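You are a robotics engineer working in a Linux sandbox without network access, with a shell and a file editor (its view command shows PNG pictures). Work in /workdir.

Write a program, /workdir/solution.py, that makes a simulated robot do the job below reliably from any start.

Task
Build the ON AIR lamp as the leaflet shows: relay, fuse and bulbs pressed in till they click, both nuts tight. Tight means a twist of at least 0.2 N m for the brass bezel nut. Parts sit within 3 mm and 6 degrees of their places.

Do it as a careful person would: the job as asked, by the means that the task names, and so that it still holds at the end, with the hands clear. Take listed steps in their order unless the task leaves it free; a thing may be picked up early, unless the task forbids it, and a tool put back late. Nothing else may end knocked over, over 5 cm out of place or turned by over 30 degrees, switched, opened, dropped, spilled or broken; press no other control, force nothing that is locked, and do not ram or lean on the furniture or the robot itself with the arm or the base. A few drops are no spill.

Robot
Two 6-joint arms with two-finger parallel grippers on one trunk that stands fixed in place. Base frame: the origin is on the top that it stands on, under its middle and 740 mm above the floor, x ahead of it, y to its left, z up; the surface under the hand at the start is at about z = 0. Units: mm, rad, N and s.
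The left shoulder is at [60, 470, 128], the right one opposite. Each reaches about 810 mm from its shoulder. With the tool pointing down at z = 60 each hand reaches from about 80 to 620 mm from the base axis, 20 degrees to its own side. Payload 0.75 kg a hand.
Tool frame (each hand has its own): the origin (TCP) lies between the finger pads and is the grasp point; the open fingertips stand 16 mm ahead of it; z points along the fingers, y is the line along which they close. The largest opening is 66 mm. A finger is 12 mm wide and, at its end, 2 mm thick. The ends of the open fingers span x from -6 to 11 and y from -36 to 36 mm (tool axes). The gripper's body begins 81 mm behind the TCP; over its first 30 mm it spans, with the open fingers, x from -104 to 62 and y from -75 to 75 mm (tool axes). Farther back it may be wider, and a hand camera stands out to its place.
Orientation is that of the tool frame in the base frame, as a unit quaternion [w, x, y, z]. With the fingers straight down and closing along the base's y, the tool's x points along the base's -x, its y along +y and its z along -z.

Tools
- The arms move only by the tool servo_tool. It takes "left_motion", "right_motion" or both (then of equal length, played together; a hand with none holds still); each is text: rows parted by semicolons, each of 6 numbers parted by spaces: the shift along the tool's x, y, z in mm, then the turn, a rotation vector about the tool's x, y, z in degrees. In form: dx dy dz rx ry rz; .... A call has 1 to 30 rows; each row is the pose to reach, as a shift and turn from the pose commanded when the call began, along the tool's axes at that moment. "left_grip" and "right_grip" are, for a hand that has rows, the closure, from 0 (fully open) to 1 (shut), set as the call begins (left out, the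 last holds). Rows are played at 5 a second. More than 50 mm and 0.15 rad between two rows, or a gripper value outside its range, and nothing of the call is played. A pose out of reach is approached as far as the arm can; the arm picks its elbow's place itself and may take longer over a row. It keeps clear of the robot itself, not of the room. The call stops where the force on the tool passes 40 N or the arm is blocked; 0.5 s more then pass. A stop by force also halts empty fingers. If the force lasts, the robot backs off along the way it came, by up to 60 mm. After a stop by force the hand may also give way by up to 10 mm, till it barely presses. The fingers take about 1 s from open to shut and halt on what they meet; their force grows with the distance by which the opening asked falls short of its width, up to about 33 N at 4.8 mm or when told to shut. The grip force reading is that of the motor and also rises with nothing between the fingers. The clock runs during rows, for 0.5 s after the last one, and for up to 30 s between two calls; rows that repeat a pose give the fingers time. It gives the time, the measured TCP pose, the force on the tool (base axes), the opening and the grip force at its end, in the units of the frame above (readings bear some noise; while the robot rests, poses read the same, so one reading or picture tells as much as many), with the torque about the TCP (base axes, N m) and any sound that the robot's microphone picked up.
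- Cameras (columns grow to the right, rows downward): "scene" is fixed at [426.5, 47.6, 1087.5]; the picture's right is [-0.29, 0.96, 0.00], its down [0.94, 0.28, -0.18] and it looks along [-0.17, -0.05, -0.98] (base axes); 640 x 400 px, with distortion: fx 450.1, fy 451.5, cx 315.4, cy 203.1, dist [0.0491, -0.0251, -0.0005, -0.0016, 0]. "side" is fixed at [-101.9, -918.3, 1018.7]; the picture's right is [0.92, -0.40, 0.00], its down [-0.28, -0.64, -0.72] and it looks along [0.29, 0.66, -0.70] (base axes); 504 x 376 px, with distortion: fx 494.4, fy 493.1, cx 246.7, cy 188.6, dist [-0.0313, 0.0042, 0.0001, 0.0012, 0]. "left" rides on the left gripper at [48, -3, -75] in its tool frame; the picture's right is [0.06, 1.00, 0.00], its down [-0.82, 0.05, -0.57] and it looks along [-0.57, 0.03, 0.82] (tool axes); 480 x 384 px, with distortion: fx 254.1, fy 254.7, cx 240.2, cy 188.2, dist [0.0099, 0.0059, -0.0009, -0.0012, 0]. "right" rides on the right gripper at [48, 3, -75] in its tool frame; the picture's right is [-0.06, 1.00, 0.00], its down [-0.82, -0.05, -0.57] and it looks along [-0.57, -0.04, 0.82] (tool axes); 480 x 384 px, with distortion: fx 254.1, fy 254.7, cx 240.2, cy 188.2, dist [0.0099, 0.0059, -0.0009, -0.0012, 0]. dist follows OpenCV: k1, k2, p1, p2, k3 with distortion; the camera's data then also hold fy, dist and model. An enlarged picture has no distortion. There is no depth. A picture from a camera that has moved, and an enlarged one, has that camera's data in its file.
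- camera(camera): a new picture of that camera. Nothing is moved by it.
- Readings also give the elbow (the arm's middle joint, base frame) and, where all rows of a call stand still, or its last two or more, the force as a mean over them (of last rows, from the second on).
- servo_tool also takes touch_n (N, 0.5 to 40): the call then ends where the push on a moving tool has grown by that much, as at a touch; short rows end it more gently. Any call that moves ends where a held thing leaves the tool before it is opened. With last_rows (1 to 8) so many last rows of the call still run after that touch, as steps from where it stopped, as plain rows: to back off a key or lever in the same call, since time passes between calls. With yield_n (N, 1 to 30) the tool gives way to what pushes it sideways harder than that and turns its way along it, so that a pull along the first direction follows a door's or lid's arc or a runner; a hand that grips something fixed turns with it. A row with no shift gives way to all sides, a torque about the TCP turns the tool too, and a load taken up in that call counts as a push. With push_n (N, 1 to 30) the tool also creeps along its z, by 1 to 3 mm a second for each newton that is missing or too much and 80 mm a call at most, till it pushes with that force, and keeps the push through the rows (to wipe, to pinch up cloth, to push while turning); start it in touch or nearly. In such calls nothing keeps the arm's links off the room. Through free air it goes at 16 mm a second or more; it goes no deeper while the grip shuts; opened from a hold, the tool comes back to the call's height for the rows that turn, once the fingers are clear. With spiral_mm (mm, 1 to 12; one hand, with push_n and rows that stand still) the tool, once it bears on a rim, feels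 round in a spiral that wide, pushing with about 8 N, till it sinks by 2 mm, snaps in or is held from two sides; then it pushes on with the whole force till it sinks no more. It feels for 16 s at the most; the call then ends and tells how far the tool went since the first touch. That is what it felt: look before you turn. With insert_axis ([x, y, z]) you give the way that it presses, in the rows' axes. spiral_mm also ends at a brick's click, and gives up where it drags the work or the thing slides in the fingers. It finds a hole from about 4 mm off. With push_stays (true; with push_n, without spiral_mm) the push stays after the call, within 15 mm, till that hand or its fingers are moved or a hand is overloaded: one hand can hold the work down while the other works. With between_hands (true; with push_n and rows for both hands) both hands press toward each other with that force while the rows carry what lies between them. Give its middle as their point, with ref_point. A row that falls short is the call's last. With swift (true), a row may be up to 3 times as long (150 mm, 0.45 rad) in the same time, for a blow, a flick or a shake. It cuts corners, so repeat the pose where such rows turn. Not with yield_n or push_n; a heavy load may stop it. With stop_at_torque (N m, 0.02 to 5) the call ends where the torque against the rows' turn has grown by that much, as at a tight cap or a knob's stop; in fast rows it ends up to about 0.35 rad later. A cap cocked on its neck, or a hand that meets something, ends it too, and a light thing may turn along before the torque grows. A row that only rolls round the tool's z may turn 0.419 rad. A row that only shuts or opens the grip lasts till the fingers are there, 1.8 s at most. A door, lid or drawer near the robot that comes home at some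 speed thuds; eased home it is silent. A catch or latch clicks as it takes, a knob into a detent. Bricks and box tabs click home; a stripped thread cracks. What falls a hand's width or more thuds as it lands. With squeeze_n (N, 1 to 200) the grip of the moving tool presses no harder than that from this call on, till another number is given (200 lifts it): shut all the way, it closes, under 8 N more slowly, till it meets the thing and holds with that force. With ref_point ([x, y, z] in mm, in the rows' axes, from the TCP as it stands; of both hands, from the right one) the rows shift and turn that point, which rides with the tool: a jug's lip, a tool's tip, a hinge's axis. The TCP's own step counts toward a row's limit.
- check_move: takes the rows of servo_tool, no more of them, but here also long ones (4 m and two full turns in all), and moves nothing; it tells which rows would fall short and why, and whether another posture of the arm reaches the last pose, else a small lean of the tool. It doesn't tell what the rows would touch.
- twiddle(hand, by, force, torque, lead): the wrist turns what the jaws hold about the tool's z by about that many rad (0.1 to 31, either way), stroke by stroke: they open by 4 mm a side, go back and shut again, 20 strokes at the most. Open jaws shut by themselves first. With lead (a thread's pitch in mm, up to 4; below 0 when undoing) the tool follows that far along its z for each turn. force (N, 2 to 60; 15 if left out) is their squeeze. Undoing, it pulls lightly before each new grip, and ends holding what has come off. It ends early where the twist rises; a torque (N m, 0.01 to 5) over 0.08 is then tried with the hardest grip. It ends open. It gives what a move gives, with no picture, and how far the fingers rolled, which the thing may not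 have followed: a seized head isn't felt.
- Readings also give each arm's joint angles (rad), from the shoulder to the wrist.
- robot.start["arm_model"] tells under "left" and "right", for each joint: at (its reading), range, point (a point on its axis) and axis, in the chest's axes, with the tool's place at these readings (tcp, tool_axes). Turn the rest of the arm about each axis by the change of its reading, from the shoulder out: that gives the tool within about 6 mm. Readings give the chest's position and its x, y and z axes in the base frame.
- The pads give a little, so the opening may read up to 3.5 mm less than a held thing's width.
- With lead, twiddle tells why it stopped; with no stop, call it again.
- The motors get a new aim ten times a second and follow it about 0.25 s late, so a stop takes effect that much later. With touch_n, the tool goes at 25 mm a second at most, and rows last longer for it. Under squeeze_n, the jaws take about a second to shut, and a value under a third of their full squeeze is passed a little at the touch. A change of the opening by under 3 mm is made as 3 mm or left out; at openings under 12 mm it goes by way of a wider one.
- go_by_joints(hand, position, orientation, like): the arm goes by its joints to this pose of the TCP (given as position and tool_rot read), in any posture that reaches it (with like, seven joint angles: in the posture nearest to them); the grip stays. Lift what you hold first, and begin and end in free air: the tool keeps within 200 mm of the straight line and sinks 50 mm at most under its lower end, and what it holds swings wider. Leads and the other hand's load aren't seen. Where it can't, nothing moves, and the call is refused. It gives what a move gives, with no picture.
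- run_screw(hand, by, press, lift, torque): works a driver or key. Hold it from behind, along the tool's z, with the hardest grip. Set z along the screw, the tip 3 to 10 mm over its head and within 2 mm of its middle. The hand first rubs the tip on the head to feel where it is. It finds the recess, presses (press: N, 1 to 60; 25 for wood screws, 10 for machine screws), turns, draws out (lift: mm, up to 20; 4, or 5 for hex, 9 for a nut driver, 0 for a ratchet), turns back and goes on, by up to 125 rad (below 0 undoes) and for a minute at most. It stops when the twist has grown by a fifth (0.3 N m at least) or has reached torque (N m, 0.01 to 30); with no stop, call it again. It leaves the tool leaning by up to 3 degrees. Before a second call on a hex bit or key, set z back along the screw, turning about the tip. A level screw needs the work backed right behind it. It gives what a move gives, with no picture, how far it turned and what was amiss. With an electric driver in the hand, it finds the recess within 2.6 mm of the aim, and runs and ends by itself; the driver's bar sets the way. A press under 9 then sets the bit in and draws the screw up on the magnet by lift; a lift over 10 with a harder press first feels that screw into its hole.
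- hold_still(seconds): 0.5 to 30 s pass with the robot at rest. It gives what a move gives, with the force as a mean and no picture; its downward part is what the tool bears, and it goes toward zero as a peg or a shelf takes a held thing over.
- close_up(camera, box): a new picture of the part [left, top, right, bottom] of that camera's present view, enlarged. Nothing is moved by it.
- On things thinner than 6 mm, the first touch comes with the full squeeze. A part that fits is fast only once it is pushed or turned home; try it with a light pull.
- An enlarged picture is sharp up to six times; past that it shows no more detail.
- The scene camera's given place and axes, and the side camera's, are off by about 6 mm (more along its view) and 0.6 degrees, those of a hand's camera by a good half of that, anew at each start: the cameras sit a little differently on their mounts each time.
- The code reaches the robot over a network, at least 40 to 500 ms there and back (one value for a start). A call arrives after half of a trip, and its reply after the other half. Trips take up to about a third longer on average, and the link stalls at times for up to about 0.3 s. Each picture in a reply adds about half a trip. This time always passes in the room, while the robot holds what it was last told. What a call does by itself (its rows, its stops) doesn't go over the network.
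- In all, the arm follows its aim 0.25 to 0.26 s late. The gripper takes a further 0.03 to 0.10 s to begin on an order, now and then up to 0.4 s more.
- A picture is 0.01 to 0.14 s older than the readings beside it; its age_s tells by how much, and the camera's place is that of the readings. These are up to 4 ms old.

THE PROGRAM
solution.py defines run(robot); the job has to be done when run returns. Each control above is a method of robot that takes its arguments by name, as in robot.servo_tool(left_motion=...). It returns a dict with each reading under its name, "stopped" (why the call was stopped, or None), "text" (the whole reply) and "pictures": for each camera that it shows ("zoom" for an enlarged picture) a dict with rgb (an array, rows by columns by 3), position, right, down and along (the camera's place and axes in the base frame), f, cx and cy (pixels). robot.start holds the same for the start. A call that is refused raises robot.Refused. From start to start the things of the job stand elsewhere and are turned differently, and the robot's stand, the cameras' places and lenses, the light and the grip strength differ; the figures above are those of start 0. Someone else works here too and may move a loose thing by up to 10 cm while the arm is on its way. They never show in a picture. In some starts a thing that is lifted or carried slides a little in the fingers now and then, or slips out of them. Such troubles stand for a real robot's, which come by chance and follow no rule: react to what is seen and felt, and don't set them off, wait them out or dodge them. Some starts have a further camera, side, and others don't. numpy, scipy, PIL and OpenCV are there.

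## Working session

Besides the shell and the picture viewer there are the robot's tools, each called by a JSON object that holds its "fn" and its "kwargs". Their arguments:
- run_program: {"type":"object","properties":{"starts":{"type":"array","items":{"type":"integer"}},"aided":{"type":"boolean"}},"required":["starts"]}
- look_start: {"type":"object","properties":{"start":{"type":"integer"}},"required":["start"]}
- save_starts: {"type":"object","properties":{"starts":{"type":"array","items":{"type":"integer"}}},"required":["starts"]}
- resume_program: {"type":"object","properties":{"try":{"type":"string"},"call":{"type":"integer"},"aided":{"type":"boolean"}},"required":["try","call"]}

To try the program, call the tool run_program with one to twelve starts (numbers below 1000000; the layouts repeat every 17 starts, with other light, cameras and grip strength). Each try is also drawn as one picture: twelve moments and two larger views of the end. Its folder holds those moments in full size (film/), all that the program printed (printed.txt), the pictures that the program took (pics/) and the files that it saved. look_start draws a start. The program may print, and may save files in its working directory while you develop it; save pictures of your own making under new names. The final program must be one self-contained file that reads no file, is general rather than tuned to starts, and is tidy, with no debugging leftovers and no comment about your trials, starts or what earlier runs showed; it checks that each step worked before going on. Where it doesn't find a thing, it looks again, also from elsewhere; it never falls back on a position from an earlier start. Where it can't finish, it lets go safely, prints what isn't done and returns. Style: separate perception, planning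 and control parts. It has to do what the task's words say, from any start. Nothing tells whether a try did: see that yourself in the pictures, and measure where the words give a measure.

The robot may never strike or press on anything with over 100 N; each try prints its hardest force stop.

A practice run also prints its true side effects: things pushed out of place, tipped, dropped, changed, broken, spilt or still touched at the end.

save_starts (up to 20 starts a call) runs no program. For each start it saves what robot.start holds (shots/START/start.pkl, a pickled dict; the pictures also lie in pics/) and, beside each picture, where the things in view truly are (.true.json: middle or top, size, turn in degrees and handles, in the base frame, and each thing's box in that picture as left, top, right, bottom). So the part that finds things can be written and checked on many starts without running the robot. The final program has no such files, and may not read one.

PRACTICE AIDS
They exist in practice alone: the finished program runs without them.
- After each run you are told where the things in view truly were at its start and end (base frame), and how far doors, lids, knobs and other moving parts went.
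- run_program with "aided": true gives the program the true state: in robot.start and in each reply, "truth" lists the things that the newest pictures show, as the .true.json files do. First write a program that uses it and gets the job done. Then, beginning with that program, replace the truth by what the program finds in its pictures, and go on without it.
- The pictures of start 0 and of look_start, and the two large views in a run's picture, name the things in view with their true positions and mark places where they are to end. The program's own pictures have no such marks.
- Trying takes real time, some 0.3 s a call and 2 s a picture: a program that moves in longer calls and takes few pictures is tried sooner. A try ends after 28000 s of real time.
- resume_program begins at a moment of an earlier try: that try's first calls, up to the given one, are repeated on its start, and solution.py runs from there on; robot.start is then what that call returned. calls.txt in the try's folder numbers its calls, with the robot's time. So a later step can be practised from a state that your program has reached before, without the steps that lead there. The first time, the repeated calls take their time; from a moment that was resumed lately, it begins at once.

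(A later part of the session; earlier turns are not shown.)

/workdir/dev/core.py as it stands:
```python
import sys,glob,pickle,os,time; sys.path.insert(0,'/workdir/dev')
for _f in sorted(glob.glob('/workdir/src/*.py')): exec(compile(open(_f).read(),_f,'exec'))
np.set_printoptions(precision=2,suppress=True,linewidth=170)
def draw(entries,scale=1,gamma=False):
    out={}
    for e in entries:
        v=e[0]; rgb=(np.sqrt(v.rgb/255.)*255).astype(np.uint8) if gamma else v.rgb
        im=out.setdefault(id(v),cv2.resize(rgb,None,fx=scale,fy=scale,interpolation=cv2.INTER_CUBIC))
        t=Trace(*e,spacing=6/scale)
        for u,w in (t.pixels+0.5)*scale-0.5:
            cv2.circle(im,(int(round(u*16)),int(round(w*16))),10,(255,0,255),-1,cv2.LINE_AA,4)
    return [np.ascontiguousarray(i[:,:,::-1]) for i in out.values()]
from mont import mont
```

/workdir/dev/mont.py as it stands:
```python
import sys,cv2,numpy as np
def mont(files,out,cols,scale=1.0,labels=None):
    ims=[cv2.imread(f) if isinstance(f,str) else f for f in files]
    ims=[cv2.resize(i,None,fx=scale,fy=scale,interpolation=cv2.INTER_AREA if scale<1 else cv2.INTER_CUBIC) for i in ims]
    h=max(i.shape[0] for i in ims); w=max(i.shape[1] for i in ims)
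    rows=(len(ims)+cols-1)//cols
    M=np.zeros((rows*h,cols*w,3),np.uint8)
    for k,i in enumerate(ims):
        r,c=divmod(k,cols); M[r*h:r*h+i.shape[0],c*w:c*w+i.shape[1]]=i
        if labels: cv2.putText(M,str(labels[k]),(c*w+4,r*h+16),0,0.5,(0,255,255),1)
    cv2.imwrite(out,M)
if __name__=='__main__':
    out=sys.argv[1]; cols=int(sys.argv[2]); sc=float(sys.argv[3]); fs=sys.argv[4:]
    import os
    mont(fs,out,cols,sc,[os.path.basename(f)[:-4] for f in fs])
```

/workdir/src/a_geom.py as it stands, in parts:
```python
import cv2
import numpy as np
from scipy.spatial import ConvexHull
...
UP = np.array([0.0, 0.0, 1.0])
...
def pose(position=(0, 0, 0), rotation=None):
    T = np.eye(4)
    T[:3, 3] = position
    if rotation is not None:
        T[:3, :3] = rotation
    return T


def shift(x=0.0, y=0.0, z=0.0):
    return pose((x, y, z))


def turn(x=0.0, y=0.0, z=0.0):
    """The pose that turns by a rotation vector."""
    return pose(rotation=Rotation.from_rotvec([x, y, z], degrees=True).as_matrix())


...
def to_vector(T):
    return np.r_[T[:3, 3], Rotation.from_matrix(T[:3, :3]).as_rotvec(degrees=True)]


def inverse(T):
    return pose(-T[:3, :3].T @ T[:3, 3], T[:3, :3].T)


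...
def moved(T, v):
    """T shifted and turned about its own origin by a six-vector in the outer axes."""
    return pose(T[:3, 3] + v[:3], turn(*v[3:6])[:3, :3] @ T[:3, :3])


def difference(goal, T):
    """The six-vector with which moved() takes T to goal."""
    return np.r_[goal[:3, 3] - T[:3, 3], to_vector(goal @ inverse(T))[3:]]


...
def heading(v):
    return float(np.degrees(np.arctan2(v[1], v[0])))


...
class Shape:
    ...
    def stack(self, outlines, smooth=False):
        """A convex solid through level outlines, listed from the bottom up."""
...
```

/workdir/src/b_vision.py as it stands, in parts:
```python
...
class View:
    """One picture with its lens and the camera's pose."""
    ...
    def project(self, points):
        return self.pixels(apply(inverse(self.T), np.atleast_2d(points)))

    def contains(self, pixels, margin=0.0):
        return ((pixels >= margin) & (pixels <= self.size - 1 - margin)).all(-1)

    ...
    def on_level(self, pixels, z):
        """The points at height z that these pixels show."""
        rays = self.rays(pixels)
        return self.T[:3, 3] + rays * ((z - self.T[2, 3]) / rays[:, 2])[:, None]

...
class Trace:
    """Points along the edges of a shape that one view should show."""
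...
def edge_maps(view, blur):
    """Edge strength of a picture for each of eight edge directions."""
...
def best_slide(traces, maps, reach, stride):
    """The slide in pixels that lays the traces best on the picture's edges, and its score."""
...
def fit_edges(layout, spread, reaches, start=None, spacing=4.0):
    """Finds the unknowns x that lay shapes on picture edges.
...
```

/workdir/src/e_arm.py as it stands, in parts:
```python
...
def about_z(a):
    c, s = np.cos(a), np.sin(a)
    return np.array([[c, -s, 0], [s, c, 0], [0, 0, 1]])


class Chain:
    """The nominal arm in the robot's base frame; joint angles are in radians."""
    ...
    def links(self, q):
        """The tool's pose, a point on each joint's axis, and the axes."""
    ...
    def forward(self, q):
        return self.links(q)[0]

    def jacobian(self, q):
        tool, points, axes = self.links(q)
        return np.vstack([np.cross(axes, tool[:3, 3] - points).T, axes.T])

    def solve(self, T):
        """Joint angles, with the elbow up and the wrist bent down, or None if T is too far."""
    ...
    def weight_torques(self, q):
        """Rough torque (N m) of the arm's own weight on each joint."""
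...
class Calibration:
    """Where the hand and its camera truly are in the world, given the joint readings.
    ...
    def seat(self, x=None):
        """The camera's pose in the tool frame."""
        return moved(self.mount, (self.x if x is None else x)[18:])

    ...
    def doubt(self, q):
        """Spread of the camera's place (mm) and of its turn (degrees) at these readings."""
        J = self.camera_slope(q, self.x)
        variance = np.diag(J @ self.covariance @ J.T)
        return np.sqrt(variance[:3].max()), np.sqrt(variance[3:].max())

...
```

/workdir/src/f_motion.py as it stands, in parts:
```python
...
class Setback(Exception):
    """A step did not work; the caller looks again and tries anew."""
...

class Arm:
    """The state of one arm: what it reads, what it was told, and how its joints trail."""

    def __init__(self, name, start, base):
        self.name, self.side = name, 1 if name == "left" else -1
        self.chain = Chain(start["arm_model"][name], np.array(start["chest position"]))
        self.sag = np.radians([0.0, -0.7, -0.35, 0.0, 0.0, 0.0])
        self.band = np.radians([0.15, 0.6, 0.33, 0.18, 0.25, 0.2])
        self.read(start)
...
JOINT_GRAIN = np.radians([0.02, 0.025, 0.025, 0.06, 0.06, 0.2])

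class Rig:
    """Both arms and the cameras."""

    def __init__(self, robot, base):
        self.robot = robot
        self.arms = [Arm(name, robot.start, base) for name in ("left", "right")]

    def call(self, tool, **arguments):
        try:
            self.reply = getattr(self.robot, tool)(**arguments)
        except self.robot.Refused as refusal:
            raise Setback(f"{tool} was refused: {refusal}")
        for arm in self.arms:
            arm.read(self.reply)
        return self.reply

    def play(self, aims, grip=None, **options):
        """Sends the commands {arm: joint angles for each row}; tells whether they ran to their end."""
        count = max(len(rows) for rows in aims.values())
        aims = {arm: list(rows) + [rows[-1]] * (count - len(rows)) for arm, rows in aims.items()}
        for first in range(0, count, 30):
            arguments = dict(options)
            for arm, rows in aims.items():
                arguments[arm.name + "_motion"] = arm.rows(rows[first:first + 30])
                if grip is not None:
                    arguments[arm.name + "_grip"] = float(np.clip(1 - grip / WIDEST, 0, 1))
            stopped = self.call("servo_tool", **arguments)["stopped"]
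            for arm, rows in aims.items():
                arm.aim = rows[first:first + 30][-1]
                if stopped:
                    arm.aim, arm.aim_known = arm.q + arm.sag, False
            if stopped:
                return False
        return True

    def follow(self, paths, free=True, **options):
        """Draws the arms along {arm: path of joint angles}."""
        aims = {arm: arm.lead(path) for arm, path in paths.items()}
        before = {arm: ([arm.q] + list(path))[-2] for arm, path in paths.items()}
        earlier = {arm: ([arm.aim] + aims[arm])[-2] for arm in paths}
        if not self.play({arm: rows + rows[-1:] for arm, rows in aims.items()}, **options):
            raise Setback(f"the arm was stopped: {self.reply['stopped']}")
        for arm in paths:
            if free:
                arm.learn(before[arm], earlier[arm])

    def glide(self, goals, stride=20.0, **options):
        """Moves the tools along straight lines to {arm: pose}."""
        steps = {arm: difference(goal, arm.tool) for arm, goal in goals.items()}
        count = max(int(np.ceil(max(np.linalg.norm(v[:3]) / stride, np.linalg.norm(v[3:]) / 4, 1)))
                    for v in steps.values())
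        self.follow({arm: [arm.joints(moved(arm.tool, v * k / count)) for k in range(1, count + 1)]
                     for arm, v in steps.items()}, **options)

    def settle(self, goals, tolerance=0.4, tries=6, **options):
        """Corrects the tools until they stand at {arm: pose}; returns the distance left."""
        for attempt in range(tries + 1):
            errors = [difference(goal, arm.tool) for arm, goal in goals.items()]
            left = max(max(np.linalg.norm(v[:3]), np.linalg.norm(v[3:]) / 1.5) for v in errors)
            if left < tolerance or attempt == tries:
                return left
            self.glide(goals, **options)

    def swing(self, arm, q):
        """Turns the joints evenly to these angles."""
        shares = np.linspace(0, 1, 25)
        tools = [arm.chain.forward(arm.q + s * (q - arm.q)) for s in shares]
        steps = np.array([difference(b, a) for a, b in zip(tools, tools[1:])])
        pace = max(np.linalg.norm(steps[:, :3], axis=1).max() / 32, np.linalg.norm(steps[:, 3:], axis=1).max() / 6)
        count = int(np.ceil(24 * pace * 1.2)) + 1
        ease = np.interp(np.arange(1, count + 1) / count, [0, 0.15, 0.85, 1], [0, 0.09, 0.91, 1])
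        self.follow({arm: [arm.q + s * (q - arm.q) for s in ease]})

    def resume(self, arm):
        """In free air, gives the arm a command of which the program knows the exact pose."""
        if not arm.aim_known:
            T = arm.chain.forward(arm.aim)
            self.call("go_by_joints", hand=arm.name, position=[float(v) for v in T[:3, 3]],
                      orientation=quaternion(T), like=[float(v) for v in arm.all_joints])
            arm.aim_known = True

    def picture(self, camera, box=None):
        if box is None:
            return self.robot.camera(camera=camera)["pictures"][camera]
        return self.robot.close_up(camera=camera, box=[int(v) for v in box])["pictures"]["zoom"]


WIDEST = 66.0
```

```bash
cd /workdir; python3 - <<'E'
p='/workdir/src/f_motion.py'; s=open(p).read()
a=s.index('class Arm:'); b=s.index('class Rig:')
s=s[:a]+'''JOINT_GRAIN, JOINT_SCATTER = np.radians(0.03), np.radians(0.12)


class Trail:
    """How far each joint's command must lead it: an offset, a share of its load, and its friction."""

    def __init__(self, chain):
        self.chain = chain
        self.terms = np.radians([[0, 0, 0.13], [0, -0.13, 0.66], [0, -0.16, 0.38],
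                                 [0, -0.5, 0.1], [0, -0.3, 0.2], [0, 0, 0.17]])
        spread = np.radians([[0.03, 0, 0.05], [0.2, 0.04, 0.15], [0.15, 0.06, 0.1],
                             [0.05, 0.5, 0.05], [0.05, 0.3, 0.07], [0.05, 0, 0.07]])
        self.covariance = np.array([np.diag(row ** 2) for row in spread])

    def features(self, q, way):
        return np.stack([np.ones(6), self.chain.weight_torques(q), way * np.ones(6)], 1)

    def lead(self, q, way=0.0):
        return (self.terms * self.features(q, way)).sum(1)

    def learn(self, q, way, lead):
        for j, f in enumerate(self.features(q, way)):
            if way[j]:
                self.covariance[j, 0, 0] += np.radians(0.02) ** 2
                gain = self.covariance[j] @ f / (f @ self.covariance[j] @ f + JOINT_SCATTER ** 2)
                self.terms[j] += gain * np.clip(lead[j] - self.terms[j] @ f, -0.008, 0.008)
                self.covariance[j] -= np.outer(gain, f @ self.covariance[j])


class Arm:
    """The state of one arm: what it reads and what it was told."""

    def __init__(self, name, start):
        self.name, self.side = name, 1 if name == "left" else -1
        self.chain = Chain(start["arm_model"][name], np.array(start["chest position"]))
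        self.trail = Trail(self.chain)
        self.read(start)
        self.aim, self.aim_known = self.q + self.trail.lead(self.q), False
        mount = inverse(self.chain.forward(self.q)) @ View(start["pictures"][name]).given
        self.calibration = Calibration(self.chain, np.eye(4), mount)

    def read(self, reply):
        """Takes in a reply; the joint angles are sharpened with the finer reading of the tool's place."""
        self.all_joints = np.array(reply[self.name + "_joint angles"], float)
        q = self.all_joints[JOINTS]
        w, x, y, z = reply[self.name + "_tool_rot"]
        read = pose(reply[self.name + "_position"], Rotation.from_quat([x, y, z, w]).as_matrix())
        weights = np.r_[np.full(3, 1 / 0.12), np.full(3, 1 / np.radians(0.06))]
        error = difference(read, self.chain.forward(q))
        J = self.chain.jacobian(q) * weights[:, None]
        self.q = q + np.linalg.solve(J.T @ J + np.eye(6) / 0.0005 ** 2,
                                     J.T @ (weights * np.r_[error[:3], np.radians(error[3:])]))
        self.width = float(reply[self.name + "_grip_width"])
        self.force = np.array(reply[self.name + "_wrist_force"], float)
        self.torque = np.array(reply[self.name + "_ft_torque"], float)

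    @property
    def tool(self):
        return self.calibration.tool(self.q)

    def joints(self, T):
        q = self.calibration.joints(T)
        if q is None:
            raise Setback("a pose is out of reach")
        return q

    def commands(self, path):
        """The commands that draw the joints along a path of angles, and the way each turns last."""
        aims, before, way = [], self.q, np.zeros(6)
        for q in path:
            moving = np.abs(q - before) > JOINT_GRAIN
            way, before = np.where(moving, np.sign(q - before), way), np.where(moving, q, before)
            aims.append(before + self.trail.lead(before, way))
        return aims, way

    def correction(self, goal, weights, point):
        """The joint step toward a pose that turns as few joints as it can, since each adds scatter."""
        tool = self.tool
        error = difference(goal @ shift(*point), tool @ shift(*point)) * weights
        J = np.stack([difference(self.calibration.tool(self.q + d) @ shift(*point), tool @ shift(*point))
                      for d in np.eye(6) * 1e-3], 1) * 1e3 * weights[:, None]
        best = (np.inf, None)
        for chosen in list(itertools.product((False, True), repeat=6))[1:]:
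            part, step = J[:, chosen], np.zeros(6)
            step[list(chosen)] = np.linalg.solve(part.T @ part + 100 * np.eye(sum(chosen)), part.T @ error)
            cost = ((error - J @ step) ** 2).sum() + 0.25 * ((part * JOINT_SCATTER) ** 2).sum()
            best = min(best, (cost, step), key=lambda pair: pair[0])
        return best[1], np.linalg.norm(error)

    def rows(self, aims):
        to_command = inverse(self.chain.forward(self.aim))
        return ";".join(" ".join(f"{v:.3f}" for v in to_vector(to_command @ self.chain.forward(aim)))
                        for aim in aims)


'''+s[b:]
s=s.replace('''    def __init__(self, robot, base):
        self.robot = robot
        self.arms = [Arm(name, robot.start, base) for''','''    def __init__(self, robot):
        self.robot = robot
        self.arms = [Arm(name, robot.start) for''')
s=s.replace("arm.aim, arm.aim_known = arm.q + arm.sag, False","arm.aim, arm.aim_known = arm.q, False")
a=s.index('    def follow('); b=s.index('    def glide(')
s=s[:a]+'''    def follow(self, paths, free=True, **options):
        """Draws the arms along {arm: path of joint angles}; in free air the trail is learnt from it."""
        plans = {arm: arm.commands(path) + (arm.q,) for arm, path in paths.items()}
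        if not self.play({arm: plan[0] + plan[0][-1:] for arm, plan in plans.items()}, **options):
            raise Setback(f"the arm was stopped: {self.reply['stopped']}")
        for arm, (_, way, before) in plans.items():
            if free and arm.aim_known:
                arm.trail.learn(arm.q, way * (way * (arm.q - before) > 3 * JOINT_GRAIN), arm.aim - arm.q)
                TRAILS.append((arm.name, arm.q, way, arm.q - before, arm.aim - arm.q))  # DEV

'''+s[b:]
a=s.index('    def settle('); b=s.index('    def swing(')
s=s[:a]+'''    def settle(self, goals, tolerance=0.5, point=(0, 0, 0), weights=(1, 1, 0.6, 0.4, 0.4, 0.4), tries=12):
        """Corrects the tools until a point that rides with each is where {arm: pose} has it."""
        extra = {arm: np.zeros(6) for arm in goals}
        for attempt in range(tries + 1):
            found = {arm: arm.correction(goal, np.array(weights), point) for arm, goal in goals.items()}
            left = max(error for _, error in found.values())
            steps = {arm: step for arm, (step, error) in found.items() if error > tolerance * (1 + 0.05 * attempt)}
            if not steps or attempt == tries:
                SETTLES.append((attempt, left))  # DEV
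                return left
            before = {arm: arm.q for arm in steps}
            aims = {arm: arm.q + step + arm.trail.lead(arm.q, np.sign(step))
                    + extra[arm] * (extra[arm] * step > 0) for arm, step in steps.items()}
            if not self.play({arm: [aim] for arm, aim in aims.items()}):
                raise Setback(f"the arm was stopped: {self.reply['stopped']}")
            for arm, step in steps.items():
                stuck = (step != 0) & (np.abs(arm.q - before[arm]) < 0.4 * np.abs(step))
                extra[arm] = stuck * np.clip(extra[arm] * (extra[arm] * step > 0)
                                             + np.sign(step) * 0.7 * JOINT_SCATTER, -0.008, 0.008)

'''+s[b:]
s=s.replace("WIDEST = 66.0\n","WIDEST = 66.0\nTRAILS, SETTLES = [], []  # DEV\n")
open(p,'w').write(s)
p='/workdir/src/a_geom.py'; s=open(p).read()
s=s.replace("import cv2\n","import itertools\n\nimport cv2\n",1)
open(p,'w').write(s)
E
cat > src/d_find.py <<'E'


# ======================================================================================
# Perception, part 2: finding the board and the parts.
# ======================================================================================

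class Thing:
    """A shape at a pose in the world."""

    def __init__(self, kind, shape, T):
        self.kind, self.shape, self.T = kind, shape, T


def entries(view, camera, things, screens=()):
    """The layout for fit_edges of some things in one view; they hide each other, and screens hide them."""
    to_camera = inverse(camera)
    placed = [(thing.shape, to_camera @ thing.T) for thing in list(things) + list(screens)]
    return [(view, shape, T, placed[:k] + placed[k + 1:]) for k, (shape, T) in enumerate(placed[:len(things)])]


def find_board(view, things):
    """The world's pose in the robot's base frame, roughly, from a whole picture of the fixed camera."""
    maps, best = edge_maps(view, 1.2), (-1.0, None)
    middle = view.on_level([view.size / 2], MAT_TOP)[0]
    for yaw in range(-12, 13, 2):
        guess = shift(300, np.clip(middle[1], -80, 80)) @ turn(z=yaw) @ shift(-40, 0, 0)
        for reach in (80, 8):
            traces = [Trace(*entry, spacing=3) for entry in entries(view, inverse(guess) @ view.given, things)]
            slide, score = best_slide(traces, maps, reach, 2 if reach > 8 else 1)
            pixel = view.project(guess[:3, 3] + 20 * UP)
            guess = shift(*(view.on_level(pixel + slide, 20) - view.on_level(pixel, 20))[0]) @ guess
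        best = max(best, (score, guess), key=lambda pair: pair[0])
    return best[1]


def fit_camera(views, camera, things, screens, spread, reaches, pivot=None):
    """The camera's pose that lays these things on the pictures' edges, and the fit."""
    pivot = camera if pivot is None else shift(*pivot)

    def placed(x):
        return moved(pivot, x) @ inverse(pivot) @ camera
    fit = fit_edges(lambda x: [entry for view in views for entry in entries(view, placed(x), things, screens)],
                    spread, reaches, spacing=6)
    return placed(fit.x), fit


def locate_hand_camera(view, doubt, things, screens):
    """Fits the pose of a hand's camera, starting from view.T, which is that far off (mm, degrees)."""
    reach, camera = 3 * np.hypot(doubt[0] / 200, np.radians(doubt[1])) * view.focal[0], view.T
    spread = np.repeat([2 * doubt[0] + 1, 2 * doubt[1] + 0.3], 3)
    if reach < 5:
        return fit_camera([view], camera, things, screens(camera), spread, (5, 3, 2, 2))
    maps, starts = edge_maps(view, 2.0), []
    for roll in np.arange(-2, 3) * doubt[1] if doubt[1] > 0.7 else [0]:
        rolled = camera @ turn(z=roll)
        traces = [Trace(*entry, spacing=6) for entry in entries(view, rolled, things, screens(rolled))]
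        slide, score = best_slide(traces, maps, min(reach, 60), 2)
        starts.append((score, rolled @ turn(*np.degrees([slide[1], -slide[0]] / view.focal), 0)))
    starts.sort(key=lambda pair: -pair[0])
    return max((fit_camera([view], start, things, screens(start), spread, (12, 9, 7, 5, 4, 3, 2, 2))
                for _, start in starts[:2]), key=lambda found: found[1].support)


def tile_boxes(view, points, zoom):
    """Boxes of the picture whose enlargements together show these points."""
    pixels, size = view.project(points), view.size / zoom
    pixels, boxes = pixels[view.contains(pixels, 2)], []
    while len(pixels):
        corner = pixels[pixels[:, 1].argmin()]
        options = [np.clip(corner - size * (share, 0.08), 0, view.size - size) for share in np.arange(0.08, 1, 0.12)]
        covers = [(np.abs(pixels - option - size / 2) < size * 0.44).all(1) | (pixels == corner).all(1)
                  for option in options]
        best = int(np.argmax([cover.sum() for cover in covers]))
        boxes.append(np.r_[options[best], options[best] + size])
        pixels = pixels[~covers[best]]
    return boxes


def zoom_box(view, points, margin=1.3, most=6.0):
    """The box of the picture that holds these points."""
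    pixels = view.project(points)
    low, high = pixels.min(0), pixels.max(0)
    size = view.size * np.clip(margin * ((high - low) / view.size).max(), 1 / most, 1)
    corner = np.clip((low + high - size) / 2, 0, view.size - size)
    return np.r_[corner, corner + size]
E
cat > dev/exp.py <<'E'
from core import *
DOWN=turn(y=180)
def boot(robot,verbose=True):
    rig=Rig(robot)
    for a in rig.arms: rig.resume(a)
    for a in rig.arms: rig.swing(a,a.joints(shift(260,560*a.side,220)@DOWN))
    full=View(rig.picture('scene'))
    things=[Thing('board',BOARD,np.eye(4)),Thing('grid',GRID,shift(110,0,10)),Thing('bezel',BEZEL,shift(203,0,18))]
    W=find_board(full,things); full.T=inverse(W)@full.given
    pts=np.array([[x,y,15] for x in range(-140,311,30) for y in range(-510,511,30)])
    tiles=[View(rig.picture('scene',b)) for b in tile_boxes(full,pts,3)]
    cam,f=fit_camera(tiles,full.T,things,(),[10,10,10,1,1,1],(12,8,5,4,3,2),pivot=(90,0,20))
    for v in tiles+[full]: v.T=cam
    base=cam@inverse(full.given); base=shift(*base[:2,3])@turn(z=heading(base[:3,0]))
    print('board',to_vector(W),f.x,f.support,len(tiles),to_vector(base))
    for a in rig.arms: a.calibration.base=base
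    return rig,things,full,tiles
def aim_camera(arm,target,dist,rot):
    """tool pose with rotation rot whose camera looks at target from dist"""
    C=rot@pose(rotation=arm.calibration.seat()[:3,:3]); C[:3,3]=np.array(target)-dist*C[:3,2]
    return C@inverse(arm.calibration.seat())
def hand_view(rig,arm,box=None):
    return View(rig.picture(arm.name,box),arm.calibration.camera(arm.q))
def sight(rig,arm,things):
    v=hand_view(rig,arm); d=arm.calibration.doubt(arm.q)
    T,f=locate_hand_camera(v,d,things,lambda c:())
    e=difference(T@inverse(arm.calibration.seat()),arm.tool)
    if f.support>0.45: arm.calibration.add(arm.q,T,f.covariance*4)
    return v,T,f,e,d
def calibrate(rig,arm,things):
    s=arm.side; out=[]
    for tgt,dist,yaw,lean in (((40,110),230,0,0),((150,260),230,-70,0),((20,100),190,80,0),((0,40),190,20,-35),((160,280),210,30,-20),((100,60),210,-100,10),((10,110),180,-30,25),((0,120),170,160,0)):
        rot=turn(z=yaw*s)@turn(y=lean)@DOWN
        G=aim_camera(arm,(tgt[0],tgt[1]*s,20),dist,rot); G[2,3]=max(G[2,3],125)
        q=arm.calibration.joints(G)
        if q is None: print('unreachable',tgt); continue
        rig.swing(arm,q); rig.call('hold_still',seconds=0.5)
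        v,T,f,e,d=sight(rig,arm,things); out.append('%.1f/%.2f(%.2f)'%(np.linalg.norm(e[:3]),np.linalg.norm(e[3:]),f.support))
    print(arm.name,' '.join(out)); print('  ',arm.calibration.x)
E
cat > solution.py <<'E'
import sys; sys.path.insert(0,'/workdir/dev')
from exp import *
def run(robot):
    rig,things,full,tiles=boot(robot); data=[]
    truth=robot.start['truth']; truth=truth['things'] if isinstance(truth,dict) else truth
    y0=[t for t in truth if 'bezel' in t['name'] and 'black' in t['name']][0]['centre'][1]
    for arm in rig.arms:
        calibrate(rig,arm,things); seen=set()
        todo=[(t['name'],np.array(t['centre'])-[260,y0,0],t) for t in truth if (t['centre'][1]-y0)*arm.side>100]+[('stud',np.array([0,158.*arm.side,75]),None),('rail',np.array([190,96.*arm.side,14]),None)]
        for name,p,t in todo:
            if name in seen and 'lens' not in name: continue
            seen.add(name); views=[]
            for yaw,lean in ((0,-35),(0,15),(100,15),(-100,15)):
                if name in ('stud','rail'): lean+=15
                G=aim_camera(arm,p,190,turn(z=yaw+ (0 if p[0]<0 else 180*(lean>0)*(yaw==0)*0))@turn(y=lean)@DOWN); G[2,3]=max(G[2,3],120 if abs(G[1,3])<230 else 80)
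                q=arm.calibration.joints(G)
                if q is None or (q<arm.chain.limits[:,0]+.05).any() or (q>arm.chain.limits[:,1]-.05).any() or np.linalg.norm(arm.chain.links(q)[1][3]-arm.chain.shoulder)>590: continue
                T=arm.tool.copy(); T[2,3]=max(T[2,3],150); 
                if arm.calibration.joints(T) is not None: rig.glide({arm:T})
                H=G.copy(); H[2,3]=max(H[2,3],150); qh=arm.calibration.joints(H)
                if qh is None: continue
                rig.swing(arm,qh); rig.glide({arm:G}); rig.settle({arm:G}); rig.call('hold_still',seconds=0.5)
                v,T,f,e,d=sight(rig,arm,things); r=45 if 'lens' in name or name in('stud','rail') else 26
                z=hand_view(rig,arm,zoom_box(v,p+np.array([[0,0,0]])+r*np.vstack([v.T[:3,1],-v.T[:3,1]]),1.0))
                views.append((v,z,arm.q.copy(),T,f.support,e))
            data.append((name,p,t,arm.name,views))
        print('pred',np.round([np.linalg.norm(w[5][:3]) for d in data if d[3]==arm.name for w in d[4] if w[4]>.45],1))
        for d in data:
            if d[3]==arm.name:
                for w in d[4]: w[0].T=w[1].T=arm.calibration.camera(w[2])
        T=arm.tool.copy(); T[2,3]=170; rig.glide({arm:T})
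        rig.swing(arm,arm.joints(shift(0,530*arm.side,220)@DOWN))
    print(np.array(SETTLES).mean(0),np.array(SETTLES).max(0))
    for d in data:
        for w in d[4]: w[0].tone=w[1].tone=None
    for v in tiles+[full]: v.tone=None
    pickle.dump(dict(data=data,trails=TRAILS,full=full,tiles=tiles,cal=[a.calibration for a in rig.arms],truth=truth,y0=y0),open('parts.pkl','wb'))
E
python3 - <<'E'
import sys; sys.path.insert(0,'/workdir/dev')
from core import *
things=[Thing('board',BOARD,np.eye(4)),Thing('grid',GRID,shift(110,0,10)),Thing('bezel',BEZEL,shift(203,0,18))]
for s in range(17):
    S=pickle.load(open(f'shots/{s}/start.pkl','rb')); t=time.time()
    v=View(S['pictures']['scene']); W=find_board(v,things); v.T=inverse(W)@v.given
    pts=np.array([[x,y,15] for x in range(-140,311,30) for y in range(-510,511,30)])
    print(s,to_vector(W),len(tile_boxes(v,pts,3)),v.contains(v.project(pts)).mean().round(2),'%.1f'%(time.time()-t))
E
```

```text
0 [265.66 -61.02   0.     0.     0.     0.  ] 11 1.0 0.9
1 [271.58  43.68   0.     0.     0.     0.  ] 8 1.0 0.9
2 [261.28 -76.68   0.     0.     0.     0.  ] 9 1.0 0.9
3 [265.99  37.21   0.     0.     0.     0.  ] 6 1.0 0.8
4 [262.24  16.88   0.     0.     0.     0.  ] 11 1.0 0.9
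5 [246.85  47.25   0.     0.     0.     0.  ] 8 1.0 0.7
6 [260.12  28.03   0.     0.     0.     0.  ] 8 0.98 0.7
7 [256.57  20.82   0.     0.     0.     0.  ] 10 0.99 0.8
8 [270.62  32.12   0.     0.     0.     0.  ] 8 1.0 0.7
9 [242.44  30.88   0.     0.     0.     0.  ] 8 1.0 0.8
10 [258.66  35.19   0.     0.     0.     0.  ] 9 1.0 0.7
11 [261.04  34.37   0.     0.     0.     0.  ] 7 1.0 0.8
12 [254.31  30.38   0.     0.     0.     0.  ] 6 1.0 0.8
13 [270.97  32.22   0.     0.     0.     0.  ] 9 1.0 0.8
14 [254.7   32.52   0.     0.     0.     0.  ] 8 1.0 0.8
15 [260.49  25.61   0.     0.     0.     0.  ] 14 0.96 0.9
16 [259.28 -65.96   0.     0.     0.     0.  ] 8 1.0 0.9
```

{"fn": "run_program", "kwargs": {"starts": [9,11], "aided": true}}

```text
start 9: the program crashed; ended at 529 s after 341 calls; force stops 0; side effects: none; picture: runs/012_start9/film.png
truly, at the start (base frame, mm): white reflector grid middle [370.0, 35.0, 32.0], turned -90.0 degrees; red letter lens middle [229.0, -375.0, 18.0], turned -167.0 degrees; red letter lens middle [165.0, -115.0, 16.0], turned -170.0 degrees; red letter lens middle [210.0, 270.0, 21.0], turned 23.0 degrees; red letter lens middle [448.0, 481.0, 11.0], turned -133.0 degrees; red letter lens middle [273.0, 364.0, 21.0], turned -69.0 degrees; black lamp bezel middle [463.0, 35.0, 22.0], turned -90.0 degrees; blue tally relay middle [367.0, 299.0, 19.0], turned -99.0 degrees; orange fuse carrier middle [406.0, -171.0, 17.0], turned -39.0 degrees; push-in bulb middle [388.0, 388.0, 19.0], turned -126.0 degrees; push-in bulb middle [492.0, 334.0, 19.0], turned 152.0 degrees; push-in bulb middle [374.0, 459.0, 9.0], turned -133.0 degrees; push-in bulb middle [337.0, -203.0, 19.0], turned 84.0 degrees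; push-in bulb middle [329.0, -288.0, 19.0], turned -42.0 degrees; brass bezel nut middle [487.0, -190.0, 17.0], turned -131.0 degrees; brass bezel nut middle [402.0, -284.0, 17.0], turned 145.0 degrees
truly, at the end (base frame, mm): white reflector grid middle [370.0, 35.0, 32.0], turned -90.0 degrees; red letter lens middle [229.0, -375.0, 18.0], turned -167.0 degrees; red letter lens middle [165.0, -115.0, 16.0], turned -170.0 degrees; red letter lens middle [210.0, 270.0, 21.0], turned 23.0 degrees; red letter lens middle [448.0, 481.0, 11.0], turned -133.0 degrees; red letter lens middle [273.0, 364.0, 21.0], turned -69.0 degrees; black lamp bezel middle [463.0, 35.0, 22.0], turned -90.0 degrees; blue tally relay middle [367.0, 299.0, 19.0], turned -99.0 degrees; orange fuse carrier middle [406.0, -171.0, 17.0], turned -39.0 degrees; push-in bulb middle [388.0, 388.0, 19.0], turned -126.0 degrees; push-in bulb middle [492.0, 334.0, 19.0], turned 152.0 degrees; push-in bulb middle [374.0, 459.0, 9.0], turned -133.0 degrees; push-in bulb middle [337.0, -203.0, 19.0], turned 84.0 degrees; push-in bulb middle [329.0, -288.0, 19.0], turned -42.0 degrees; brass bezel nut middle [487.0, -190.0, 17.0], turned -131.0 degrees; brass bezel nut middle [402.0, -284.0, 17.0], turned 145.0 degrees
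.89)
   [-13.99  -3.6   -1.79   0.05   0.39   0.49   0.18  -0.19  -0.05  -0.16   0.8    5.     0.    -0.01  -0.05   0.02  -0.06   0.     1.18   1.83  -0.66  -0.03   0.09  -0.37]
pred [0.3 0.4 0.3 0.5 0.5 0.1 0.5 0.5 0.3 0.1 0.1 0.3 0.2 0.2 0.3 0.3 0.4 0.4 0.2 0.1 0.2 0.3 0.5 0.5 0.2 0.1 0.3]
right 16.9/6.79(0.70) 9.4/2.63(0.44) 4.4/1.81(0.55) 6.6/2.86(0.79) 3.6/0.95(0.88) 4.6/1.23(0.82) 0.6/0.18(0.77) 0.4/0.22(0.88)
   [-15.03  -5.62  -0.97  -0.14  -0.    -0.17   0.61   0.14  -0.46  -0.55  -0.15   6.8    0.     0.02  -0.03  -0.17  -0.03   0.    -0.81  -1.75  -2.07  -0.05   0.02   0.5 ]
Traceback (most recent call last):
  File "/workdir/src/f_motion.py", line 125, in call
    self.reply = getattr(self.robot, tool)(**arguments)
                 ~~~~~~~~~~~~~~~~~~~~~~~~~^^^^^^^^^^^^^
Refused: row 1 steps farther than a row can; nothing moved

During handling of the above exception, another exception occurred:

Traceback (most recent call last):
  File "solution.py", line 19, in run
    if arm.calibration.joints(T) is not None: rig.glide({arm:T})
                                              ~~~~~~~~~^^^^^^^^^
  File "/workdir/src/f_motion.py", line 166, in glide
    self.follow({arm: [arm.joints(moved(arm.tool, v * k / count)) for k in range(1, count + 1)]
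    ~~~~~~~~~~~^^^^^^^^^^^^^^^^^^^^^^^^^^^^^^^^^^^^^^^^^^^^^^^^^^^^^^^^^^^^^^^^^^^^^^^^^^^^^^^^
  File "/workdir/src/f_motion.py", line 154, in follow
    if not self.play({arm: plan[0] + plan[0][-1:] for arm, plan in plans.items()}, **options):
           ~~~~~~~~~^^^^^^^^^^^^^^^^^^^^^^^^^^^^^^^^^^^^^^^^^^^^^^^^^^^^^^^^^^^^^^^^^^^^^^^^^
  File "/workdir/src/f_motion.py", line 142, in play
    stopped = self.call("servo_tool", **arguments)["stopped"]
              ~~~~~~~~~^^^^^^^^^^^^^^^^^^^^^^^^^^^
  File "/workdir/src/f_motion.py", line 127, in call
    raise Setback(f"{tool} was refused: {refusal}")
core.Setback: servo_tool was refused: row 1 steps farther than a row can; nothing moved

start 11: the program crashed; ended at 237 s after 137 calls; force stops 0; side effects: none; picture: runs/012_start11/film.png
truly, at the start (base frame, mm): white reflector grid middle [370.0, 35.0, 32.0], turned -90.0 degrees; red letter lens middle [167.0, -253.0, 17.0], turned -36.0 degrees; red letter lens middle [189.0, -334.0, 21.0], turned 116.0 degrees; red letter lens middle [157.0, 276.0, 13.0], turned -92.0 degrees; red letter lens middle [321.0, 443.0, 19.0], turned -18.0 degrees; red letter lens middle [214.0, 381.0, 21.0], turned 28.0 degrees; black lamp bezel middle [463.0, 35.0, 22.0], turned -90.0 degrees; blue tally relay middle [441.0, 254.0, 19.0], turned -152.0 degrees; orange fuse carrier middle [380.0, -314.0, 17.0], turned 132.0 degrees; push-in bulb middle [480.0, 392.0, 19.0], turned 46.0 degrees; push-in bulb middle [459.0, 468.0, 9.0], turned -148.0 degrees; push-in bulb middle [391.0, 378.0, 19.0], turned -36.0 degrees; push-in bulb middle [490.0, -331.0, 19.0], turned -129.0 degrees; push-in bulb middle [305.0, -269.0, 19.0], turned -21.0 degrees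; brass bezel nut middle [411.0, -244.0, 17.0], turned -152.0 degrees; brass bezel nut middle [499.0, -239.0, 17.0], turned -136.0 degrees
truly, at the end (base frame, mm): white reflector grid middle [370.0, 35.0, 32.0], turned -90.0 degrees; red letter lens middle [167.0, -253.0, 17.0], turned -36.0 degrees; red letter lens middle [189.0, -334.0, 21.0], turned 116.0 degrees; red letter lens middle [157.0, 276.0, 13.0], turned -92.0 degrees; red letter lens middle [321.0, 443.0, 19.0], turned -18.0 degrees; red letter lens middle [214.0, 381.0, 21.0], turned 28.0 degrees; black lamp bezel middle [463.0, 35.0, 22.0], turned -90.0 degrees; blue tally relay middle [441.0, 254.0, 19.0], turned -152.0 degrees; orange fuse carrier middle [380.0, -314.0, 17.0], turned 132.0 degrees; push-in bulb middle [480.0, 392.0, 19.0], turned 46.0 degrees; push-in bulb middle [459.0, 468.0, 9.0], turned -148.0 degrees; push-in bulb middle [391.0, 378.0, 19.0], turned -36.0 degrees; push-in bulb middle [490.0, -331.0, 19.0], turned -129.0 degrees; push-in bulb middle [305.0, -269.0, 19.0], turned -21.0 degrees; brass bezel nut middle [411.0, -244.0, 17.0], turned -152.0 degrees; brass bezel nut middle [499.0, -239.0, 17.0], turned -136.0 degrees
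board [261.04  34.37   0.     0.     0.     0.  ] [  7.84  -0.41 -19.89   0.08  -0.11   0.22] 0.9725226541946799 7 [-253.02  -36.12    0.      0.      0.      0.22]
left 14.7/2.61(0.70) 5.3/0.36(0.78) 2.7/0.15(0.73) 0.8/0.31(0.80) 0.2/0.04(0.91) 0.2/0.06(0.82) 0.3/0.23(0.72) 0.3/0.05(0.90)
   [-9.98  3.    0.46  0.03 -0.11  0.36 -0.12  0.27 -0.15  1.85 -1.85 -1.71  0.    0.   -0.05 -0.07 -0.04  0.    1.01  0.97 -0.17 -0.02 -0.07  0.11]
Traceback (most recent call last):
  File "/workdir/src/f_motion.py", line 125, in call
    self.reply = getattr(self.robot, tool)(**arguments)
                 ~~~~~~~~~~~~~~~~~~~~~~~~~^^^^^^^^^^^^^
Refused: row 1 steps farther than a row can; nothing moved

During handling of the above exception, another exception occurred:

Traceback (most recent call last):
  File "solution.py", line 19, in run
    if arm.calibration.joints(T) is not None: rig.glide({arm:T})
                                              ~~~~~~~~~^^^^^^^^^
  File "/workdir/src/f_motion.py", line 166, in glide
    self.follow({arm: [arm.joints(moved(arm.tool, v * k / count)) for k in range(1, count + 1)]
    ~~~~~~~~~~~^^^^^^^^^^^^^^^^^^^^^^^^^^^^^^^^^^^^^^^^^^^^^^^^^^^^^^^^^^^^^^^^^^^^^^^^^^^^^^^^
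  File "/workdir/src/f_motion.py", line 154, in follow
    if not self.play({arm: plan[0] + plan[0][-1:] for arm, plan in plans.items()}, **options):
           ~~~~~~~~~^^^^^^^^^^^^^^^^^^^^^^^^^^^^^^^^^^^^^^^^^^^^^^^^^^^^^^^^^^^^^^^^^^^^^^^^^
  File "/workdir/src/f_motion.py", line 142, in play
    stopped = self.call("servo_tool", **arguments)["stopped"]
              ~~~~~~~~~^^^^^^^^^^^^^^^^^^^^^^^^^^^
  File "/workdir/src/f_motion.py", line 127, in call
    raise Setback(f"{tool} was refused: {refusal}")
core.Setback: servo_tool was refused: row 1 steps farther than a row can; nothing moved
```

```bash
cd /workdir; python3 - <<'E'
p='/workdir/src/f_motion.py'; s=open(p).read()
s=s.replace('''            arm.read(self.reply)
        return self.reply''','''            arm.read(self.reply)
        dev_call(self, tool, arguments)  # DEV
        return self.reply''')
s=s.replace("TRAILS, SETTLES = [], []  # DEV\n","""TRAILS, SETTLES = [], []  # DEV
def dev_call(rig, tool, arguments):  # DEV
    rig.count = getattr(rig, "count", 0) + 1  # DEV
    extra = [l for l in rig.reply["text"].split("\\n") if not l.startswith(("left_", "right_", "chest", "time_s", "left joints", "right joints", "stops so far"))]  # DEV
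    far = [(a.name, np.degrees(a.q).round(0), np.degrees(a.aim - a.q).round(1)) for a in rig.arms if tool == "hold_still" and np.abs(a.aim - a.q).max() > 0.05]  # DEV
    if extra or far: print("   [%.0f %s] %s %s" % (rig.reply["time_s"], tool, " | ".join(extra)[:400], far or ""))  # DEV
""")
open(p,'w').write(s)
E
```

```text
(no output)
```

{"fn": "run_program", "kwargs": {"starts": [11], "aided": true}}

```text
start 11: the program crashed; ended at 229 s after 130 calls; force stops 0; side effects: none; picture: runs/013_start11/film.png
truly, at the start (base frame, mm): white reflector grid middle [370.0, 35.0, 32.0], turned -90.0 degrees; red letter lens middle [167.0, -253.0, 17.0], turned -36.0 degrees; red letter lens middle [189.0, -334.0, 21.0], turned 116.0 degrees; red letter lens middle [157.0, 276.0, 13.0], turned -92.0 degrees; red letter lens middle [321.0, 443.0, 19.0], turned -18.0 degrees; red letter lens middle [214.0, 381.0, 21.0], turned 28.0 degrees; black lamp bezel middle [463.0, 35.0, 22.0], turned -90.0 degrees; blue tally relay middle [441.0, 254.0, 19.0], turned -152.0 degrees; orange fuse carrier middle [380.0, -314.0, 17.0], turned 132.0 degrees; push-in bulb middle [480.0, 392.0, 19.0], turned 46.0 degrees; push-in bulb middle [459.0, 468.0, 9.0], turned -148.0 degrees; push-in bulb middle [391.0, 378.0, 19.0], turned -36.0 degrees; push-in bulb middle [490.0, -331.0, 19.0], turned -129.0 degrees; push-in bulb middle [305.0, -269.0, 19.0], turned -21.0 degrees; brass bezel nut middle [411.0, -244.0, 17.0], turned -152.0 degrees; brass bezel nut middle [499.0, -239.0, 17.0], turned -136.0 degrees
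truly, at the end (base frame, mm): white reflector grid middle [370.0, 35.0, 32.0], turned -90.0 degrees; red letter lens middle [167.0, -253.0, 17.0], turned -36.0 degrees; red letter lens middle [189.0, -334.0, 21.0], turned 116.0 degrees; red letter lens middle [157.0, 276.0, 13.0], turned -92.0 degrees; red letter lens middle [321.0, 443.0, 19.0], turned -18.0 degrees; red letter lens middle [214.0, 381.0, 21.0], turned 28.0 degrees; black lamp bezel middle [463.0, 35.0, 22.0], turned -90.0 degrees; blue tally relay middle [441.0, 254.0, 19.0], turned -152.0 degrees; orange fuse carrier middle [380.0, -314.0, 17.0], turned 132.0 degrees; push-in bulb middle [480.0, 392.0, 19.0], turned 46.0 degrees; push-in bulb middle [459.0, 468.0, 9.0], turned -148.0 degrees; push-in bulb middle [391.0, 378.0, 19.0], turned -36.0 degrees; push-in bulb middle [490.0, -331.0, 19.0], turned -129.0 degrees; push-in bulb middle [305.0, -269.0, 19.0], turned -21.0 degrees; brass bezel nut middle [411.0, -244.0, 17.0], turned -152.0 degrees; brass bezel nut middle [499.0, -239.0, 17.0], turned -136.0 degrees
9.88  3.14  0.35  0.04 -0.12  0.33 -0.08  0.28 -0.11  1.84 -1.81 -1.66  0.   -0.   -0.07 -0.07  0.    0.    1.13  0.96 -0.08  0.01 -0.09  0.11]
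   [213 servo_tool] left hand out of reach, approached as far as the arm can: row 2 (row 2: the arm would meet the robot's body; short by 18.0 mm and 0.0 rad) 
   [214 servo_tool] left hand out of reach, approached as far as the arm can: row 1 (row 1: the arm would meet the robot's body; short by 6.0 mm and 0.017 rad) 
   [227 hold_still]  [('left', array([117., -49., 153., -33.,  94., 121.]), array([  0. ,   4.9,   9.6,   1. , -12. ,   6.8]))]
Traceback (most recent call last):
  File "/workdir/src/f_motion.py", line 125, in call
    self.reply = getattr(self.robot, tool)(**arguments)
                 ~~~~~~~~~~~~~~~~~~~~~~~~~^^^^^^^^^^^^^
Refused: row 1 steps farther than a row can; nothing moved

During handling of the above exception, another exception occurred:

Traceback (most recent call last):
  File "solution.py", line 19, in run
    if arm.calibration.joints(T) is not None: rig.glide({arm:T})
                                              ~~~~~~~~~^^^^^^^^^
  File "/workdir/src/f_motion.py", line 167, in glide
    self.follow({arm: [arm.joints(moved(arm.tool, v * k / count)) for k in range(1, count + 1)]
    ~~~~~~~~~~~^^^^^^^^^^^^^^^^^^^^^^^^^^^^^^^^^^^^^^^^^^^^^^^^^^^^^^^^^^^^^^^^^^^^^^^^^^^^^^^^
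  File "/workdir/src/f_motion.py", line 155, in follow
    if not self.play({arm: plan[0] + plan[0][-1:] for arm, plan in plans.items()}, **options):
           ~~~~~~~~~^^^^^^^^^^^^^^^^^^^^^^^^^^^^^^^^^^^^^^^^^^^^^^^^^^^^^^^^^^^^^^^^^^^^^^^^^
  File "/workdir/src/f_motion.py", line 143, in play
    stopped = self.call("servo_tool", **arguments)["stopped"]
              ~~~~~~~~~^^^^^^^^^^^^^^^^^^^^^^^^^^^
  File "/workdir/src/f_motion.py", line 127, in call
    raise Setback(f"{tool} was refused: {refusal}")
core.Setback: servo_tool was refused: row 1 steps farther than a row can; nothing moved
```

```bash
cd /workdir; head -20 runs/013_start11/printed.txt | cut -c1-500
```

```text
board [261.04  34.37   0.     0.     0.     0.  ] [  7.84  -0.41 -19.89   0.08  -0.11   0.22] 0.9731072785735165 7 [-253.02  -36.12    0.      0.      0.      0.22]
left 15.0/2.64(0.68) 5.2/0.31(0.78) 2.4/0.15(0.74) 0.4/0.32(0.80) 0.6/0.03(0.90) 0.2/0.08(0.83) 0.3/0.21(0.72) 0.2/0.03(0.91)
   [-9.88  3.14  0.35  0.04 -0.12  0.33 -0.08  0.28 -0.11  1.84 -1.81 -1.66  0.   -0.   -0.07 -0.07  0.    0.    1.13  0.96 -0.08  0.01 -0.09  0.11]
   [213 servo_tool] left hand out of reach, approached as far as the arm can: row 2 (row 2: the arm would meet the robot's body; short by 18.0 mm and 0.0 rad) 
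   [214 servo_tool] left hand out of reach, approached as far as the arm can: row 1 (row 1: the arm would meet the robot's body; short by 6.0 mm and 0.017 rad) 
   [227 hold_still]  [('left', array([117., -49., 153., -33.,  94., 121.]), array([  0. ,   4.9,   9.6,   1. , -12. ,   6.8]))]
Traceback (most recent call last):
  File "/workdir/src/f_motion.py", line 125, in call
    self.reply = getattr(self.robot, tool)(**arguments)
                 ~~~~~~~~~~~~~~~~~~~~~~~~~^^^^^^^^^^^^^
Refused: row 1 steps farther than a row can; nothing moved

During handling of the above exception, another exception occurred:

Traceback (most recent call last):
```

```bash
cd /workdir; python3 - <<'E'
s=open('solution.py').read()
s=s.replace("np.linalg.norm(arm.chain.links(q)[1][3]-arm.chain.shoulder)>590: continue","np.linalg.norm(arm.chain.links(q)[1][3]-arm.chain.shoulder)>590 or q[2]>2.4 or np.linalg.norm(arm.chain.forward(q)[:2,3]-arm.chain.shoulder[:2])<200: continue")
s+='''    arm=rig.arms[0]; rng=np.random.default_rng(int(y0)+len(tiles)); out=[]
    rig.swing(arm,arm.joints(shift(0,230,200)@DOWN))
    while len(out)<260:
        if len(out)%2: p=np.r_[arm.chain.shoulder[:2]+rng.uniform(90,300)*about_z(rng.uniform(-1.7,0.3))[:2,0],rng.uniform(15,100)]
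        else: p=np.r_[rng.uniform(90,290),rng.uniform(-100,200),rng.uniform(15,100)]
        T=shift(*p)@turn(z=rng.uniform(-180,180))@turn(y=rng.choice([0,0,-30,-45,-60]))@DOWN
        if len(out)%2==0 and rng.random()<.6: T=shift(*p)@turn(z=rng.uniform(-50,30))@turn(y=-rng.uniform(35,65))@DOWN@turn(z=rng.choice([0,180]))
        q=arm.chain.solve(T)
        if q is None or (q<arm.chain.limits[:,0]+.05).any() or (q>arm.chain.limits[:,1]-.05).any() or np.linalg.norm(arm.chain.links(q)[1][3]-arm.chain.shoulder)>590: continue
        try: r=robot.check_move(left_motion=arm.rows([arm.aim+(q-arm.aim)*s for s in (.2,.4,.6,.8,1)]))
        except robot.Refused as e: continue
        out.append((q,T,r['text']))
    pickle.dump(out,open('check.pkl','wb'))
'''
open('solution.py','w').write(s)
E
```

```text
(no output)
```

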